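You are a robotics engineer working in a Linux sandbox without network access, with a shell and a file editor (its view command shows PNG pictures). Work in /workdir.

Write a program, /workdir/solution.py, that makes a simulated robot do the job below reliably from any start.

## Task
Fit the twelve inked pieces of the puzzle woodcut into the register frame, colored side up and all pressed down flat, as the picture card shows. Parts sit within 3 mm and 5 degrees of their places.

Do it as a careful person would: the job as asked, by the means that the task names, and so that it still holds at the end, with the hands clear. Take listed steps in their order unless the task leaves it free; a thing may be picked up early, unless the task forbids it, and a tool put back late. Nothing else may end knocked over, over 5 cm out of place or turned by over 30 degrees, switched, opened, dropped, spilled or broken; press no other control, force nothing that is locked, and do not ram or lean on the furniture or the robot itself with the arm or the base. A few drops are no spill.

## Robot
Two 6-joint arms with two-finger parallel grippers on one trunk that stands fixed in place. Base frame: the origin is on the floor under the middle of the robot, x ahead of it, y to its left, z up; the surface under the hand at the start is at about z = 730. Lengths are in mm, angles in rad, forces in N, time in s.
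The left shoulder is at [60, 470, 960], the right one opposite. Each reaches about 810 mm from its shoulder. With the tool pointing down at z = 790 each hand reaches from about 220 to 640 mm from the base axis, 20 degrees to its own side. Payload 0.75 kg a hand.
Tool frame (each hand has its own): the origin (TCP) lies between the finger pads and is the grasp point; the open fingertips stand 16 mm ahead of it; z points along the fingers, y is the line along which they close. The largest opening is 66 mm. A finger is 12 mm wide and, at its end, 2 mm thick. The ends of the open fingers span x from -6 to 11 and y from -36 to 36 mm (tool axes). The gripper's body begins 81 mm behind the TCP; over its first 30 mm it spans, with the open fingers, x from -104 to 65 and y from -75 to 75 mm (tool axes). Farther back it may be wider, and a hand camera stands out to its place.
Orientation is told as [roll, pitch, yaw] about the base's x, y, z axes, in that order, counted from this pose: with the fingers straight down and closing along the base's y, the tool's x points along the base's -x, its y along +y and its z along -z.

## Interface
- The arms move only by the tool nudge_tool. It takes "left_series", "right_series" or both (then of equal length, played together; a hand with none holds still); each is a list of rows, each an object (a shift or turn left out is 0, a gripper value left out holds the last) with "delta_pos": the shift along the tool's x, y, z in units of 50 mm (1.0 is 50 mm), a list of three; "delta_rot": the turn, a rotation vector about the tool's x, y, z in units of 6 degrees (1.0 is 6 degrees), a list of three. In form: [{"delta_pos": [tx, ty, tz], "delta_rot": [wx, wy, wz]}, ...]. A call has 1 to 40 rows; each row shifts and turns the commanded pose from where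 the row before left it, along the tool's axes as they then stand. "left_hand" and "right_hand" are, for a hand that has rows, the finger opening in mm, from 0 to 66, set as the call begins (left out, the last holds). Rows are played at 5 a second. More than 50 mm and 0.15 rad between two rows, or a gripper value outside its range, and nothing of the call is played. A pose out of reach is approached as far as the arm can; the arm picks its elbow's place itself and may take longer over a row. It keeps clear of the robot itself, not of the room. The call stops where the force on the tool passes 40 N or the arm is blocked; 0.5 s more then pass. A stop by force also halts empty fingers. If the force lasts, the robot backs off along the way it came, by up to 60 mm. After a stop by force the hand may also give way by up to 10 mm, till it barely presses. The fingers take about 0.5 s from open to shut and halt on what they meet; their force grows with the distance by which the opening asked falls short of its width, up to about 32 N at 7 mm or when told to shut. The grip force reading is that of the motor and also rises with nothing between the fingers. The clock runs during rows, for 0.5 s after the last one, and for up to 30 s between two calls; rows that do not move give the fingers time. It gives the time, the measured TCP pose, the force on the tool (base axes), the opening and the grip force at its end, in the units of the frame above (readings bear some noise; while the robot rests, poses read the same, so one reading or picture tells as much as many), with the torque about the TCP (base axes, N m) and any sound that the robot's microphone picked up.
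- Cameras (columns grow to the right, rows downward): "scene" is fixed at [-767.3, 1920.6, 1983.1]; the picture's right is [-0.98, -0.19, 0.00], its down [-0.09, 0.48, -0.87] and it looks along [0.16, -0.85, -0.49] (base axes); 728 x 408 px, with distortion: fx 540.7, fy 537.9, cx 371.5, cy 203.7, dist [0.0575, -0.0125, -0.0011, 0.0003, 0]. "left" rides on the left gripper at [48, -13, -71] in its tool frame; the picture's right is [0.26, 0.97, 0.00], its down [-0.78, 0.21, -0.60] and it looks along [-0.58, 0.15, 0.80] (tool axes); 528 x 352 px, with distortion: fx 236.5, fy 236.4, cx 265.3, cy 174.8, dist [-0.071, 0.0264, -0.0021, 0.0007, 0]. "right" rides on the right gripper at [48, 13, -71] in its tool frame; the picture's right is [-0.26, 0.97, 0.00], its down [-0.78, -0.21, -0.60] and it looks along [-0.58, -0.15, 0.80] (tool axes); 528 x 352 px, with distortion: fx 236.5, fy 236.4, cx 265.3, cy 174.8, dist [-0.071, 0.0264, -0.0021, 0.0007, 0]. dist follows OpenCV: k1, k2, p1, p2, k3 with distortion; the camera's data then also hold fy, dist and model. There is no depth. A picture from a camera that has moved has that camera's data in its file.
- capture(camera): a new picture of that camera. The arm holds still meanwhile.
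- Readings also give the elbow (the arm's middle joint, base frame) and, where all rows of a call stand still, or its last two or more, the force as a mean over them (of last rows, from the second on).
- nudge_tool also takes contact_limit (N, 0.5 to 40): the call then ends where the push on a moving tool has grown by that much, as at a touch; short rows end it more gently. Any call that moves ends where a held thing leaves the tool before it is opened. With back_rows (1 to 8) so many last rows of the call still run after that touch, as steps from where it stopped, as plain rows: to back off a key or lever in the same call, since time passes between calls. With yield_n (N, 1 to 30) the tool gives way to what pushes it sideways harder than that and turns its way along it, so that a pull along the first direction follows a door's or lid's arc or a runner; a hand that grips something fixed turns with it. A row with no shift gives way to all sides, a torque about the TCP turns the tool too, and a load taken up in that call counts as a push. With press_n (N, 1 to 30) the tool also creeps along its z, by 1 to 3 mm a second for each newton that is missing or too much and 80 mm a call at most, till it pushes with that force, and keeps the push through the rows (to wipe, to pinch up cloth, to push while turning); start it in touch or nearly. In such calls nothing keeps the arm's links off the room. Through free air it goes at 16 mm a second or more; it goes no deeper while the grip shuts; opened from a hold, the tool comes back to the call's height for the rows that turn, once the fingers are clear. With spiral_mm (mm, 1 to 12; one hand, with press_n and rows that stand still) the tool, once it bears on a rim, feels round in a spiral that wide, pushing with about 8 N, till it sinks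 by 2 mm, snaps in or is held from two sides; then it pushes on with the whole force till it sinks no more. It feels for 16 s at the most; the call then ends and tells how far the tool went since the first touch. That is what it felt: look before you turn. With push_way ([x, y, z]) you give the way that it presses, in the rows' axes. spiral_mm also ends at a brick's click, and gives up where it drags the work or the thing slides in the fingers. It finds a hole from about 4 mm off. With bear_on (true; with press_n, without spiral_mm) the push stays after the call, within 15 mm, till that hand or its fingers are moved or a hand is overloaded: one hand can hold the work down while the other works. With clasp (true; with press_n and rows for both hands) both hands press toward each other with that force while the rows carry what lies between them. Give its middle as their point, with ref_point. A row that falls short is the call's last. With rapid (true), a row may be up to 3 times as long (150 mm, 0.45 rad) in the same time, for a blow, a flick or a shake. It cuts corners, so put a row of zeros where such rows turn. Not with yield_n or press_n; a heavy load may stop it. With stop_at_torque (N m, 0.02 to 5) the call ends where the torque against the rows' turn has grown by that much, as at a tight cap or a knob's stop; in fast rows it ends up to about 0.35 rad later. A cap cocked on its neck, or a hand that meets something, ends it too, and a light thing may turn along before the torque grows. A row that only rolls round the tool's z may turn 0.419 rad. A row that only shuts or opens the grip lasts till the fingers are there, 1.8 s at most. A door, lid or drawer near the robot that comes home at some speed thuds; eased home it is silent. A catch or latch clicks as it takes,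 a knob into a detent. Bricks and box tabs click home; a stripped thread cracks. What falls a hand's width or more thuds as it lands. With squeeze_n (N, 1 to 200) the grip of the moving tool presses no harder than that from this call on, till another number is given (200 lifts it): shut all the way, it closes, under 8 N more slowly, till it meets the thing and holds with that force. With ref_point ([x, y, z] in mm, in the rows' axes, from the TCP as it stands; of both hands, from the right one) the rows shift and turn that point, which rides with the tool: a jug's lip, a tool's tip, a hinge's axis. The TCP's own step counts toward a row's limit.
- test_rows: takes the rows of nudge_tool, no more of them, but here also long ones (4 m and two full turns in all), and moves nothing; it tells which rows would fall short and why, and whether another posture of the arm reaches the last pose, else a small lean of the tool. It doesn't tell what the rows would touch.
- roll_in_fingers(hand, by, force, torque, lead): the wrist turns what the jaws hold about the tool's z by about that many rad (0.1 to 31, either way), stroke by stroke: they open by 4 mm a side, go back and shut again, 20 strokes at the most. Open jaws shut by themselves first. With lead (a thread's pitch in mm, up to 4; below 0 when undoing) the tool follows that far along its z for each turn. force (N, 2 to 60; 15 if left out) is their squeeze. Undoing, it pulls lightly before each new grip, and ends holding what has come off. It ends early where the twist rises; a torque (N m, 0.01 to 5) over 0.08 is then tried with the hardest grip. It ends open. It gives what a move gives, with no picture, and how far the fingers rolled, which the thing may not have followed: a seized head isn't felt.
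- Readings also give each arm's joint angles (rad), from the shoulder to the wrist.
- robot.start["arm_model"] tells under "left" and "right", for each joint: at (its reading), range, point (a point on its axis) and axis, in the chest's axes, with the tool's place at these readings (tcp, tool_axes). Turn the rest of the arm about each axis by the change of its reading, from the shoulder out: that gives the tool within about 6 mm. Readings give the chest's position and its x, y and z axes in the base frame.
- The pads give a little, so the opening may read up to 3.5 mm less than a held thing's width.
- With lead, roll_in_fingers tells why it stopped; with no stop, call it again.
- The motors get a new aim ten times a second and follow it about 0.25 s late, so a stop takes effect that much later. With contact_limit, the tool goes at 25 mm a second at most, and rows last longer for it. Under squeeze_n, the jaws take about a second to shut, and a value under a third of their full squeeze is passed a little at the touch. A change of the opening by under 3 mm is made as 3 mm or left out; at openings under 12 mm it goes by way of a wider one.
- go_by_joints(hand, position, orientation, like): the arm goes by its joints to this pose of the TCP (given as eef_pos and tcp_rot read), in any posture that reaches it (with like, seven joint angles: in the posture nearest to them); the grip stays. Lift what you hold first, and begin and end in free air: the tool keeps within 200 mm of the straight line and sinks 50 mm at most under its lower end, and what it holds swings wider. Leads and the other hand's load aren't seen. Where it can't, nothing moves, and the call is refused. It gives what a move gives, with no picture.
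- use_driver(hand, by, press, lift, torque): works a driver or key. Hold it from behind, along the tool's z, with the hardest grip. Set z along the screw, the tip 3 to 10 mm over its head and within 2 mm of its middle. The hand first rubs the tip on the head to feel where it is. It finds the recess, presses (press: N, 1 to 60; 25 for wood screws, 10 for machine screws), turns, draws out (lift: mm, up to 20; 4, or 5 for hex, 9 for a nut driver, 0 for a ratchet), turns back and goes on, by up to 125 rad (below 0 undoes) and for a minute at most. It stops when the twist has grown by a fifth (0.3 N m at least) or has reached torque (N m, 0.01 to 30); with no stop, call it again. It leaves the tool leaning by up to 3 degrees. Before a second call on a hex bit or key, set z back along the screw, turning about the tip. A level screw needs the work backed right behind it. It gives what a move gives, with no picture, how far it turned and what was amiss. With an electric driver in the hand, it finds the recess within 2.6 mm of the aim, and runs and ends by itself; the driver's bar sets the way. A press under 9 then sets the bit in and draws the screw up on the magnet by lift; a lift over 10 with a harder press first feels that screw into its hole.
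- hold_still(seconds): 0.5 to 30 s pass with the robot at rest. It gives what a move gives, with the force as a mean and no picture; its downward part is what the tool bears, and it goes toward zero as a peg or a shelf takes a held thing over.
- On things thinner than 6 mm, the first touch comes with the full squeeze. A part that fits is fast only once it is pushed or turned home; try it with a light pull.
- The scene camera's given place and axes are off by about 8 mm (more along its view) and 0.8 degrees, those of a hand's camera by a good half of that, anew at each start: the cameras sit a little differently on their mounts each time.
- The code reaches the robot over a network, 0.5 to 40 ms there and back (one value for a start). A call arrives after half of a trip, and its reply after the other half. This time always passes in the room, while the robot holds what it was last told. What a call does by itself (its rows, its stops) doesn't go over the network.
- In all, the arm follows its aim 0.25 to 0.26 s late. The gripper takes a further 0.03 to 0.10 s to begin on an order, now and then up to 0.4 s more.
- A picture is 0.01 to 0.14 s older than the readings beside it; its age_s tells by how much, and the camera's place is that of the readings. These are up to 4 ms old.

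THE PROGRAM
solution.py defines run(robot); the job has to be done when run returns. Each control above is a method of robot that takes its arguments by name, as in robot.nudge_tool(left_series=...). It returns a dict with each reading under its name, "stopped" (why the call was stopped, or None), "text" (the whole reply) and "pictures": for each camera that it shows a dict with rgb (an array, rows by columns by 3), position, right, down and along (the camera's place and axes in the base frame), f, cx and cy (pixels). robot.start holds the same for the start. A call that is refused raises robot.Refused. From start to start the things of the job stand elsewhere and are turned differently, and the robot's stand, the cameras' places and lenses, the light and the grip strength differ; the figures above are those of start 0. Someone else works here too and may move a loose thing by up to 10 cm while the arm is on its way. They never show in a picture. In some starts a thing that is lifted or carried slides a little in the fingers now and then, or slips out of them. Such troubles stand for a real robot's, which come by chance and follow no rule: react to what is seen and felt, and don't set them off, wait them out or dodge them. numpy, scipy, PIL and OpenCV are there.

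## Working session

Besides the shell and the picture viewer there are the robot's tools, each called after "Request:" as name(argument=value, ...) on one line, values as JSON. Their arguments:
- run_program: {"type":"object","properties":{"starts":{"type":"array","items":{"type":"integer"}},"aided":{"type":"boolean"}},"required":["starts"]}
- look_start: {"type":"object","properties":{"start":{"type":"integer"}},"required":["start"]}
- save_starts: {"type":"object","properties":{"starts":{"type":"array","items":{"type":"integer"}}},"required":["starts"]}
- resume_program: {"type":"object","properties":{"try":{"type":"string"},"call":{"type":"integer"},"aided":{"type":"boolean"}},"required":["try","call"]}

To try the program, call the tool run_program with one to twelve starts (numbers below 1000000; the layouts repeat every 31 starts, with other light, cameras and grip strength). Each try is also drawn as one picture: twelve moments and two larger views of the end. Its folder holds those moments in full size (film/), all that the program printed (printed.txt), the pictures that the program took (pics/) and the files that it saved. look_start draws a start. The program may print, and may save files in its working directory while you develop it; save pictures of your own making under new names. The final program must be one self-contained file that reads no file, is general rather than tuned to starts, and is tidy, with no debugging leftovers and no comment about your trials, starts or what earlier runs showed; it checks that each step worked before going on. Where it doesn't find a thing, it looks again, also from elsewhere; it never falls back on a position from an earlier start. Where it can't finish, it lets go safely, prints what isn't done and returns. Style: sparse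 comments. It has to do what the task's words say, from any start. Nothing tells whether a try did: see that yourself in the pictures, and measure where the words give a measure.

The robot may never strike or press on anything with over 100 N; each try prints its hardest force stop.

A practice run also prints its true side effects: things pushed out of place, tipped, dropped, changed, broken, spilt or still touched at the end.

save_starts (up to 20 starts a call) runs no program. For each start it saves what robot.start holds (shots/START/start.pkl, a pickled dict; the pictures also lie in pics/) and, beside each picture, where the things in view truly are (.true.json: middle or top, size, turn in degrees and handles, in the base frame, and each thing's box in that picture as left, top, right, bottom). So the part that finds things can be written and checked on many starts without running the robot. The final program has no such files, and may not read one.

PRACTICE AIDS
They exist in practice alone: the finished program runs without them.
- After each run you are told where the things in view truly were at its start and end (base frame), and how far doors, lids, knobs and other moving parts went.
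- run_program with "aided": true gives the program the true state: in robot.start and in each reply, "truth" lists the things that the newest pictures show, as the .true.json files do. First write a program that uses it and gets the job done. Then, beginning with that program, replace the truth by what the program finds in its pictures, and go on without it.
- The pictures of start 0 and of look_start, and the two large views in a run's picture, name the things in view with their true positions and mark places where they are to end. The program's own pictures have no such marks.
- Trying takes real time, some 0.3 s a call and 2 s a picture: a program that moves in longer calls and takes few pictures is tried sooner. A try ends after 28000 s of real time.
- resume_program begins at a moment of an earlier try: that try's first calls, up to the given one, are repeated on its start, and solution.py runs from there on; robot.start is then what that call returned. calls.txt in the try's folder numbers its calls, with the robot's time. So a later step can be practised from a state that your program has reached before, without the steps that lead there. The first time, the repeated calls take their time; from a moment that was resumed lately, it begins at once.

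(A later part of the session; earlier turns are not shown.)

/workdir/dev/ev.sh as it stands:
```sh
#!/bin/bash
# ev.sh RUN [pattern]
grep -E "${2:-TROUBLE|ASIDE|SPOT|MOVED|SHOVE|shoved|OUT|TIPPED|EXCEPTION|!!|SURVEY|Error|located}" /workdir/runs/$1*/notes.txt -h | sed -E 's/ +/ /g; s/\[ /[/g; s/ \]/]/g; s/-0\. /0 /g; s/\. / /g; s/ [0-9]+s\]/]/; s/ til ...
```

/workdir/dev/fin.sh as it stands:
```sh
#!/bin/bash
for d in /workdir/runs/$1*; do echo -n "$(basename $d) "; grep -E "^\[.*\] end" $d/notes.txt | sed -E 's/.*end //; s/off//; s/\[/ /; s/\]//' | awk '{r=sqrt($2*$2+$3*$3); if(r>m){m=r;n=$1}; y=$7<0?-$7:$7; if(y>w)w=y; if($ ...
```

Request:
run_program(starts=[622,655,657,659,660,664], aided=true)

```text
start 622: the program ran to its end; ended at 761 s after 466 calls; force stops 0; side effects: none; picture: runs/043_start622/film.png
truly, at the start (base frame, mm): grey woodcut piece middle [586.0, 78.0, 739.0], turned 58.0 degrees; blue woodcut piece middle [336.0, 180.0, 739.0], turned -15.0 degrees; teal woodcut piece middle [594.0, -176.0, 739.0], turned 169.0 degrees; green woodcut piece middle [304.0, 47.0, 739.0], turned -110.0 degrees; brown woodcut piece middle [563.0, -51.0, 739.0], turned 167.0 degrees; yellow woodcut piece middle [481.0, 412.0, 739.0], turned -127.0 degrees; white woodcut piece middle [392.0, -141.0, 739.0], turned 146.0 degrees; pink woodcut piece middle [352.0, -278.0, 739.0], turned 61.0 degrees; red woodcut piece middle [597.0, 319.0, 739.0], turned -26.0 degrees; black woodcut piece middle [484.0, -207.0, 739.0], turned 140.0 degrees; purple woodcut piece middle [320.0, 313.0, 739.0], turned 0.0 degrees; orange woodcut piece middle [549.0, 219.0, 739.0], turned 44.0 degrees
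truly, at the end (base frame, mm): grey woodcut piece middle [381.0, 103.0, 748.0], turned -90.0 degrees; blue woodcut piece middle [374.0, 39.0, 748.0], turned -90.0 degrees; teal woodcut piece middle [387.0, -22.0, 748.0], turned -89.0 degrees; green woodcut piece middle [407.0, 91.0, 748.0], turned -90.0 degrees; brown woodcut piece middle [395.0, 27.0, 748.0], turned -90.0 degrees; yellow woodcut piece middle [438.0, -24.0, 748.0], turned -90.0 degrees; white woodcut piece middle [443.0, 25.0, 748.0], turned -90.0 degrees; pink woodcut piece middle [444.0, 65.0, 748.0], turned -89.0 degrees; red woodcut piece middle [455.0, 98.0, 748.0], turned -90.0 degrees; black woodcut piece middle [464.0, 114.0, 748.0], turned -90.0 degrees; purple woodcut piece middle [475.0, 58.0, 748.0], turned -90.0 degrees; orange woodcut piece middle [471.0, -12.0, 748.0], turned -90.0 degrees; scrap tray middle [350.0, 560.0, 745.0], turned -90.0 degrees; knurled end nut middle [550.0, 660.0, 738.0], turned -90.0 degrees; roller handle middle [560.0, 740.0, 752.0], turned -90.0 degrees; roller spindle middle [380.0, 850.0, 846.0], turned -90.0 degrees
All twelve pieces lie in their places, pressed flat.
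{'SURVEY:': 1, 'PLAN': 13, 'IN': 12, 'RELEASED': 13, 'SHOVE': 5, 'SPOT': 1, 'PRESS': 12} inside 12
clock 761.5 calls 466 pics 136 cpu 60

start 655: the program ran to its end; ended at 969 s after 568 calls; force stops 0; side effects: none; picture: runs/043_start655/film.png
truly, at the start (base frame, mm): grey woodcut piece middle [345.0, 51.0, 739.0], turned 61.0 degrees; blue woodcut piece middle [609.0, -51.0, 739.0], turned 100.0 degrees; teal woodcut piece middle [594.0, -204.0, 739.0], turned 94.0 degrees; green woodcut piece middle [352.0, -231.0, 739.0], turned 16.0 degrees; brown woodcut piece middle [449.0, -350.0, 739.0], turned -49.0 degrees; yellow woodcut piece middle [539.0, 189.0, 739.0], turned -93.0 degrees; white woodcut piece middle [335.0, -110.0, 739.0], turned 77.0 degrees; pink woodcut piece middle [539.0, -339.0, 739.0], turned 19.0 degrees; red woodcut piece middle [617.0, 157.0, 739.0], turned 158.0 degrees; black woodcut piece middle [341.0, -384.0, 739.0], turned 80.0 degrees; purple woodcut piece middle [380.0, 234.0, 739.0], turned -72.0 degrees; orange woodcut piece middle [333.0, 359.0, 739.0], turned -25.0 degrees
truly, at the end (base frame, mm): grey woodcut piece middle [431.0, 53.0, 748.0], turned -90.0 degrees; blue woodcut piece middle [424.0, -10.0, 748.0], turned -90.0 degrees; teal woodcut piece middle [437.0, -73.0, 748.0], turned -90.0 degrees; green woodcut piece middle [457.0, 41.0, 748.0], turned -90.0 degrees; brown woodcut piece middle [445.0, -22.0, 748.0], turned -90.0 degrees; yellow woodcut piece middle [487.0, -74.0, 748.0], turned -90.0 degrees; white woodcut piece middle [494.0, -27.0, 748.0], turned -90.0 degrees; pink woodcut piece middle [491.0, 15.0, 748.0], turned -92.0 degrees; red woodcut piece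 middle [506.0, 47.0, 748.0], turned -90.0 degrees; black woodcut piece middle [513.0, 64.0, 748.0], turned -90.0 degrees; purple woodcut piece middle [525.0, 10.0, 748.0], turned -90.0 degrees; orange woodcut piece middle [521.0, -62.0, 748.0], turned -90.0 degrees; scrap tray middle [400.0, 510.0, 745.0], turned -90.0 degrees; knurled end nut middle [600.0, 610.0, 738.0], turned -90.0 degrees; roller handle middle [610.0, 690.0, 752.0], turned -90.0 degrees; roller spindle middle [430.0, 800.0, 846.0], turned -90.0 degrees
All twelve pieces lie in their places, pressed flat.
{'SURVEY:': 1, 'PLAN': 21, 'IN': 12, 'RELEASED': 17, 'SHOVE': 8, 'TROUBLE': 1, 'SPOT': 1, 'MOVED': 1, 'PRESS': 12} inside 12
clock 969.4 calls 568 pics 159 cpu 81

start 657: the program ran to its end; ended at 914 s after 541 calls; force stops 0; side effects: none; picture: runs/043_start657/film.png
truly, at the start (base frame, mm): grey woodcut piece middle [707.0, 301.0, 739.0], turned 98.0 degrees; blue woodcut piece middle [292.0, 197.0, 739.0], turned 65.0 degrees; teal woodcut piece middle [514.0, -154.0, 739.0], turned -35.0 degrees; green woodcut piece middle [354.0, -273.0, 739.0], turned -43.0 degrees; brown woodcut piece middle [465.0, -319.0, 739.0], turned 123.0 degrees; yellow woodcut piece middle [352.0, 32.0, 739.0], turned -126.0 degrees; white woodcut piece middle [414.0, -152.0, 739.0], turned 1.0 degrees; pink woodcut piece middle [557.0, -335.0, 739.0], turned 19.0 degrees; red woodcut piece middle [594.0, -33.0, 739.0], turned 2.0 degrees; black woodcut piece middle [675.0, -261.0, 739.0], turned -164.0 degrees; purple woodcut piece middle [376.0, 323.0, 739.0], turned -149.0 degrees; orange woodcut piece middle [440.0, 221.0, 739.0], turned -29.0 degrees; picture card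 middle [738.0, 24.0, 863.0], turned -89.0 degrees
truly, at the end (base frame, mm): grey woodcut piece middle [431.0, 53.0, 748.0], turned -90.0 degrees; blue woodcut piece middle [424.0, -12.0, 748.0], turned -90.0 degrees; teal woodcut piece middle [437.0, -73.0, 748.0], turned -90.0 degrees; green woodcut piece middle [457.0, 41.0, 748.0], turned -90.0 degrees; brown woodcut piece middle [445.0, -24.0, 748.0], turned -90.0 degrees; yellow woodcut piece middle [487.0, -72.0, 748.0], turned -90.0 degrees; white woodcut piece middle [494.0, -25.0, 748.0], turned -90.0 degrees; pink woodcut piece middle [493.0, 14.0, 748.0], turned -90.0 degrees; red woodcut piece middle [506.0, 47.0, 748.0], turned -91.0 degrees; black woodcut piece middle [514.0, 63.0, 748.0], turned -91.0 degrees; purple woodcut piece middle [525.0, 8.0, 748.0], turned -90.0 degrees; orange woodcut piece middle [521.0, -62.0, 748.0], turned -90.0 degrees; scrap tray middle [400.0, 510.0, 745.0], turned -90.0 degrees; knurled end nut middle [600.0, 610.0, 738.0], turned -90.0 degrees; roller handle middle [610.0, 690.0, 752.0], turned -90.0 degrees; roller spindle middle [430.0, 800.0, 846.0], turned -90.0 degrees
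All twelve pieces lie in their places, pressed flat.
{'SURVEY:': 1, 'PLAN': 20, 'SHOVE': 7, 'RELEASED': 16, 'IN': 12, 'SPOT': 2, 'TROUBLE': 1, 'PRESS': 12} inside 12
clock 914.4 calls 541 pics 155 cpu 92

start 659: the program ran to its end; ended at 915 s after 536 calls; force stops 0; side effects: none; picture: runs/043_start659/film.png
truly, at the start (base frame, mm): grey woodcut piece middle [367.0, 310.0, 739.0], turned -112.0 degrees; blue woodcut piece middle [427.0, 193.0, 739.0], turned 16.0 degrees; teal woodcut piece middle [601.0, -218.0, 739.0], turned -32.0 degrees; green woodcut piece middle [350.0, -104.0, 739.0], turned 73.0 degrees; brown woodcut piece middle [613.0, -30.0, 739.0], turned -163.0 degrees; yellow woodcut piece middle [328.0, 112.0, 739.0], turned -83.0 degrees; white woodcut piece middle [357.0, 35.0, 739.0], turned -71.0 degrees; pink woodcut piece middle [619.0, 86.0, 739.0], turned 21.0 degrees; red woodcut piece middle [540.0, 175.0, 739.0], turned 100.0 degrees; black woodcut piece middle [552.0, -319.0, 739.0], turned -143.0 degrees; purple woodcut piece middle [463.0, 321.0, 739.0], turned 147.0 degrees; orange woodcut piece middle [652.0, 316.0, 739.0], turned 81.0 degrees
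truly, at the end (base frame, mm): grey woodcut piece middle [431.0, 53.0, 748.0], turned -90.0 degrees; blue woodcut piece middle [424.0, -10.0, 748.0], turned -90.0 degrees; teal woodcut piece middle [437.0, -72.0, 748.0], turned -90.0 degrees; green woodcut piece middle [457.0, 41.0, 748.0], turned -90.0 degrees; brown woodcut piece middle [445.0, -23.0, 748.0], turned -88.0 degrees; yellow woodcut piece middle [487.0, -74.0, 748.0], turned -90.0 degrees; white woodcut piece middle [494.0, -26.0, 748.0], turned -90.0 degrees; pink woodcut piece middle [493.0, 15.0, 748.0], turned -90.0 degrees; red woodcut piece middle [505.0, 47.0, 748.0], turned -89.0 degrees; black woodcut piece middle [513.0, 64.0, 748.0], turned -90.0 degrees; purple woodcut piece middle [525.0, 10.0, 748.0], turned -90.0 degrees; orange woodcut piece middle [521.0, -62.0, 748.0], turned -90.0 degrees; scrap tray middle [400.0, 510.0, 745.0], turned -90.0 degrees; knurled end nut middle [600.0, 610.0, 738.0], turned -90.0 degrees; roller handle middle [610.0, 690.0, 752.0], turned -90.0 degrees; roller spindle middle [430.0, 800.0, 846.0], turned -90.0 degrees
All twelve pieces lie in their places, pressed flat.
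{'SURVEY:': 1, 'PLAN': 17, 'IN': 12, 'RELEASED': 16, 'SHOVE': 6, 'TROUBLE': 1, 'SPOT': 1, 'PRESS': 12} inside 12
clock 914.8 calls 536 pics 152 cpu 69

start 660: the program ran to its end; ended at 899 s after 557 calls; force stops 0; side effects: none; picture: runs/043_start660/film.png
truly, at the start (base frame, mm): grey woodcut piece middle [571.0, 356.0, 739.0], turned 39.0 degrees; blue woodcut piece middle [418.0, 270.0, 739.0], turned -159.0 degrees; teal woodcut piece middle [493.0, -258.0, 739.0], turned -51.0 degrees; green woodcut piece middle [661.0, -297.0, 739.0], turned -89.0 degrees; brown woodcut piece middle [252.0, -40.0, 739.0], turned 96.0 degrees; yellow woodcut piece middle [365.0, 177.0, 739.0], turned 115.0 degrees; white woodcut piece middle [370.0, -307.0, 739.0], turned -1.0 degrees; pink woodcut piece middle [473.0, -404.0, 739.0], turned -40.0 degrees; red woodcut piece middle [604.0, 57.0, 739.0], turned 21.0 degrees; black woodcut piece middle [318.0, -204.0, 739.0], turned 147.0 degrees; purple woodcut piece middle [324.0, -98.0, 739.0], turned 125.0 degrees; orange woodcut piece middle [518.0, 197.0, 739.0], turned -120.0 degrees
truly, at the end (base frame, mm): grey woodcut piece middle [381.0, 3.0, 748.0], turned -90.0 degrees; blue woodcut piece middle [374.0, -61.0, 748.0], turned -90.0 degrees; teal woodcut piece middle [387.0, -122.0, 748.0], turned -90.0 degrees; green woodcut piece middle [407.0, -9.0, 748.0], turned -90.0 degrees; brown woodcut piece middle [395.0, -73.0, 748.0], turned -90.0 degrees; yellow woodcut piece middle [437.0, -124.0, 748.0], turned -90.0 degrees; white woodcut piece middle [443.0, -76.0, 748.0], turned -90.0 degrees; pink woodcut piece middle [443.0, -37.0, 748.0], turned -89.0 degrees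; red woodcut piece middle [455.0, -2.0, 748.0], turned -90.0 degrees; black woodcut piece middle [464.0, 14.0, 748.0], turned -90.0 degrees; purple woodcut piece middle [475.0, -42.0, 748.0], turned -90.0 degrees; orange woodcut piece middle [470.0, -112.0, 748.0], turned -89.0 degrees; scrap tray middle [350.0, 460.0, 745.0], turned -90.0 degrees; knurled end nut middle [550.0, 560.0, 738.0], turned -90.0 degrees; roller handle middle [560.0, 640.0, 752.0], turned -90.0 degrees; roller spindle middle [380.0, 750.0, 846.0], turned -90.0 degrees
All twelve pieces lie in their places, pressed flat.
{'SURVEY:': 1, 'PLAN': 21, 'IN': 12, 'RELEASED': 14, 'SHOVE': 7, 'TROUBLE': 4, 'SPOT': 3, 'PRESS': 13} inside 12
clock 899.5 calls 557 pics 158 cpu 91

start 664: the program ran to its end; ended at 933 s after 547 calls; force stops 0; side effects: none; picture: runs/043_start664/film.png
truly, at the start (base frame, mm): grey woodcut piece middle [588.0, 261.0, 739.0], turned 121.0 degrees; blue woodcut piece middle [613.0, -34.0, 739.0], turned -21.0 degrees; teal woodcut piece middle [625.0, -129.0, 739.0], turned 35.0 degrees; green woodcut piece middle [322.0, -216.0, 739.0], turned 66.0 degrees; brown woodcut piece middle [417.0, -231.0, 739.0], turned 42.0 degrees; yellow woodcut piece middle [496.0, 182.0, 739.0], turned -91.0 degrees; white woodcut piece middle [341.0, -70.0, 739.0], turned -42.0 degrees; pink woodcut piece middle [489.0, -369.0, 739.0], turned -77.0 degrees; red woodcut piece middle [641.0, 105.0, 739.0], turned -174.0 degrees; black woodcut piece middle [583.0, -293.0, 739.0], turned 132.0 degrees; purple woodcut piece middle [469.0, 373.0, 739.0], turned 43.0 degrees; orange woodcut piece middle [413.0, 189.0, 739.0], turned -74.0 degrees
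truly, at the end (base frame, mm): grey woodcut piece middle [431.0, 53.0, 748.0], turned -90.0 degrees; blue woodcut piece middle [424.0, -10.0, 748.0], turned -90.0 degrees; teal woodcut piece middle [437.0, -73.0, 748.0], turned -90.0 degrees; green woodcut piece middle [457.0, 41.0, 748.0], turned -90.0 degrees; brown woodcut piece middle [445.0, -22.0, 748.0], turned -90.0 degrees; yellow woodcut piece middle [486.0, -73.0, 748.0], turned -90.0 degrees; white woodcut piece middle [494.0, -26.0, 748.0], turned -90.0 degrees; pink woodcut piece middle [493.0, 15.0, 748.0], turned -92.0 degrees; red woodcut piece middle [507.0, 48.0, 748.0], turned -90.0 degrees; black woodcut piece middle [514.0, 64.0, 748.0], turned -90.0 degrees; purple woodcut piece middle [525.0, 10.0, 748.0], turned -90.0 degrees; orange woodcut piece middle [521.0, -62.0, 748.0], turned -90.0 degrees; scrap tray middle [400.0, 510.0, 745.0], turned -90.0 degrees; knurled end nut middle [600.0, 610.0, 738.0], turned -90.0 degrees; roller handle middle [610.0, 690.0, 752.0], turned -90.0 degrees; roller spindle middle [430.0, 800.0, 846.0], turned -90.0 degrees
All twelve pieces lie in their places, pressed flat.
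{'SURVEY:': 1, 'PLAN': 18, 'IN': 12, 'RELEASED': 17, 'SHOVE': 6, 'PRESS': 12} inside 12
clock 933.0 calls 547 pics 153 cpu 80
```

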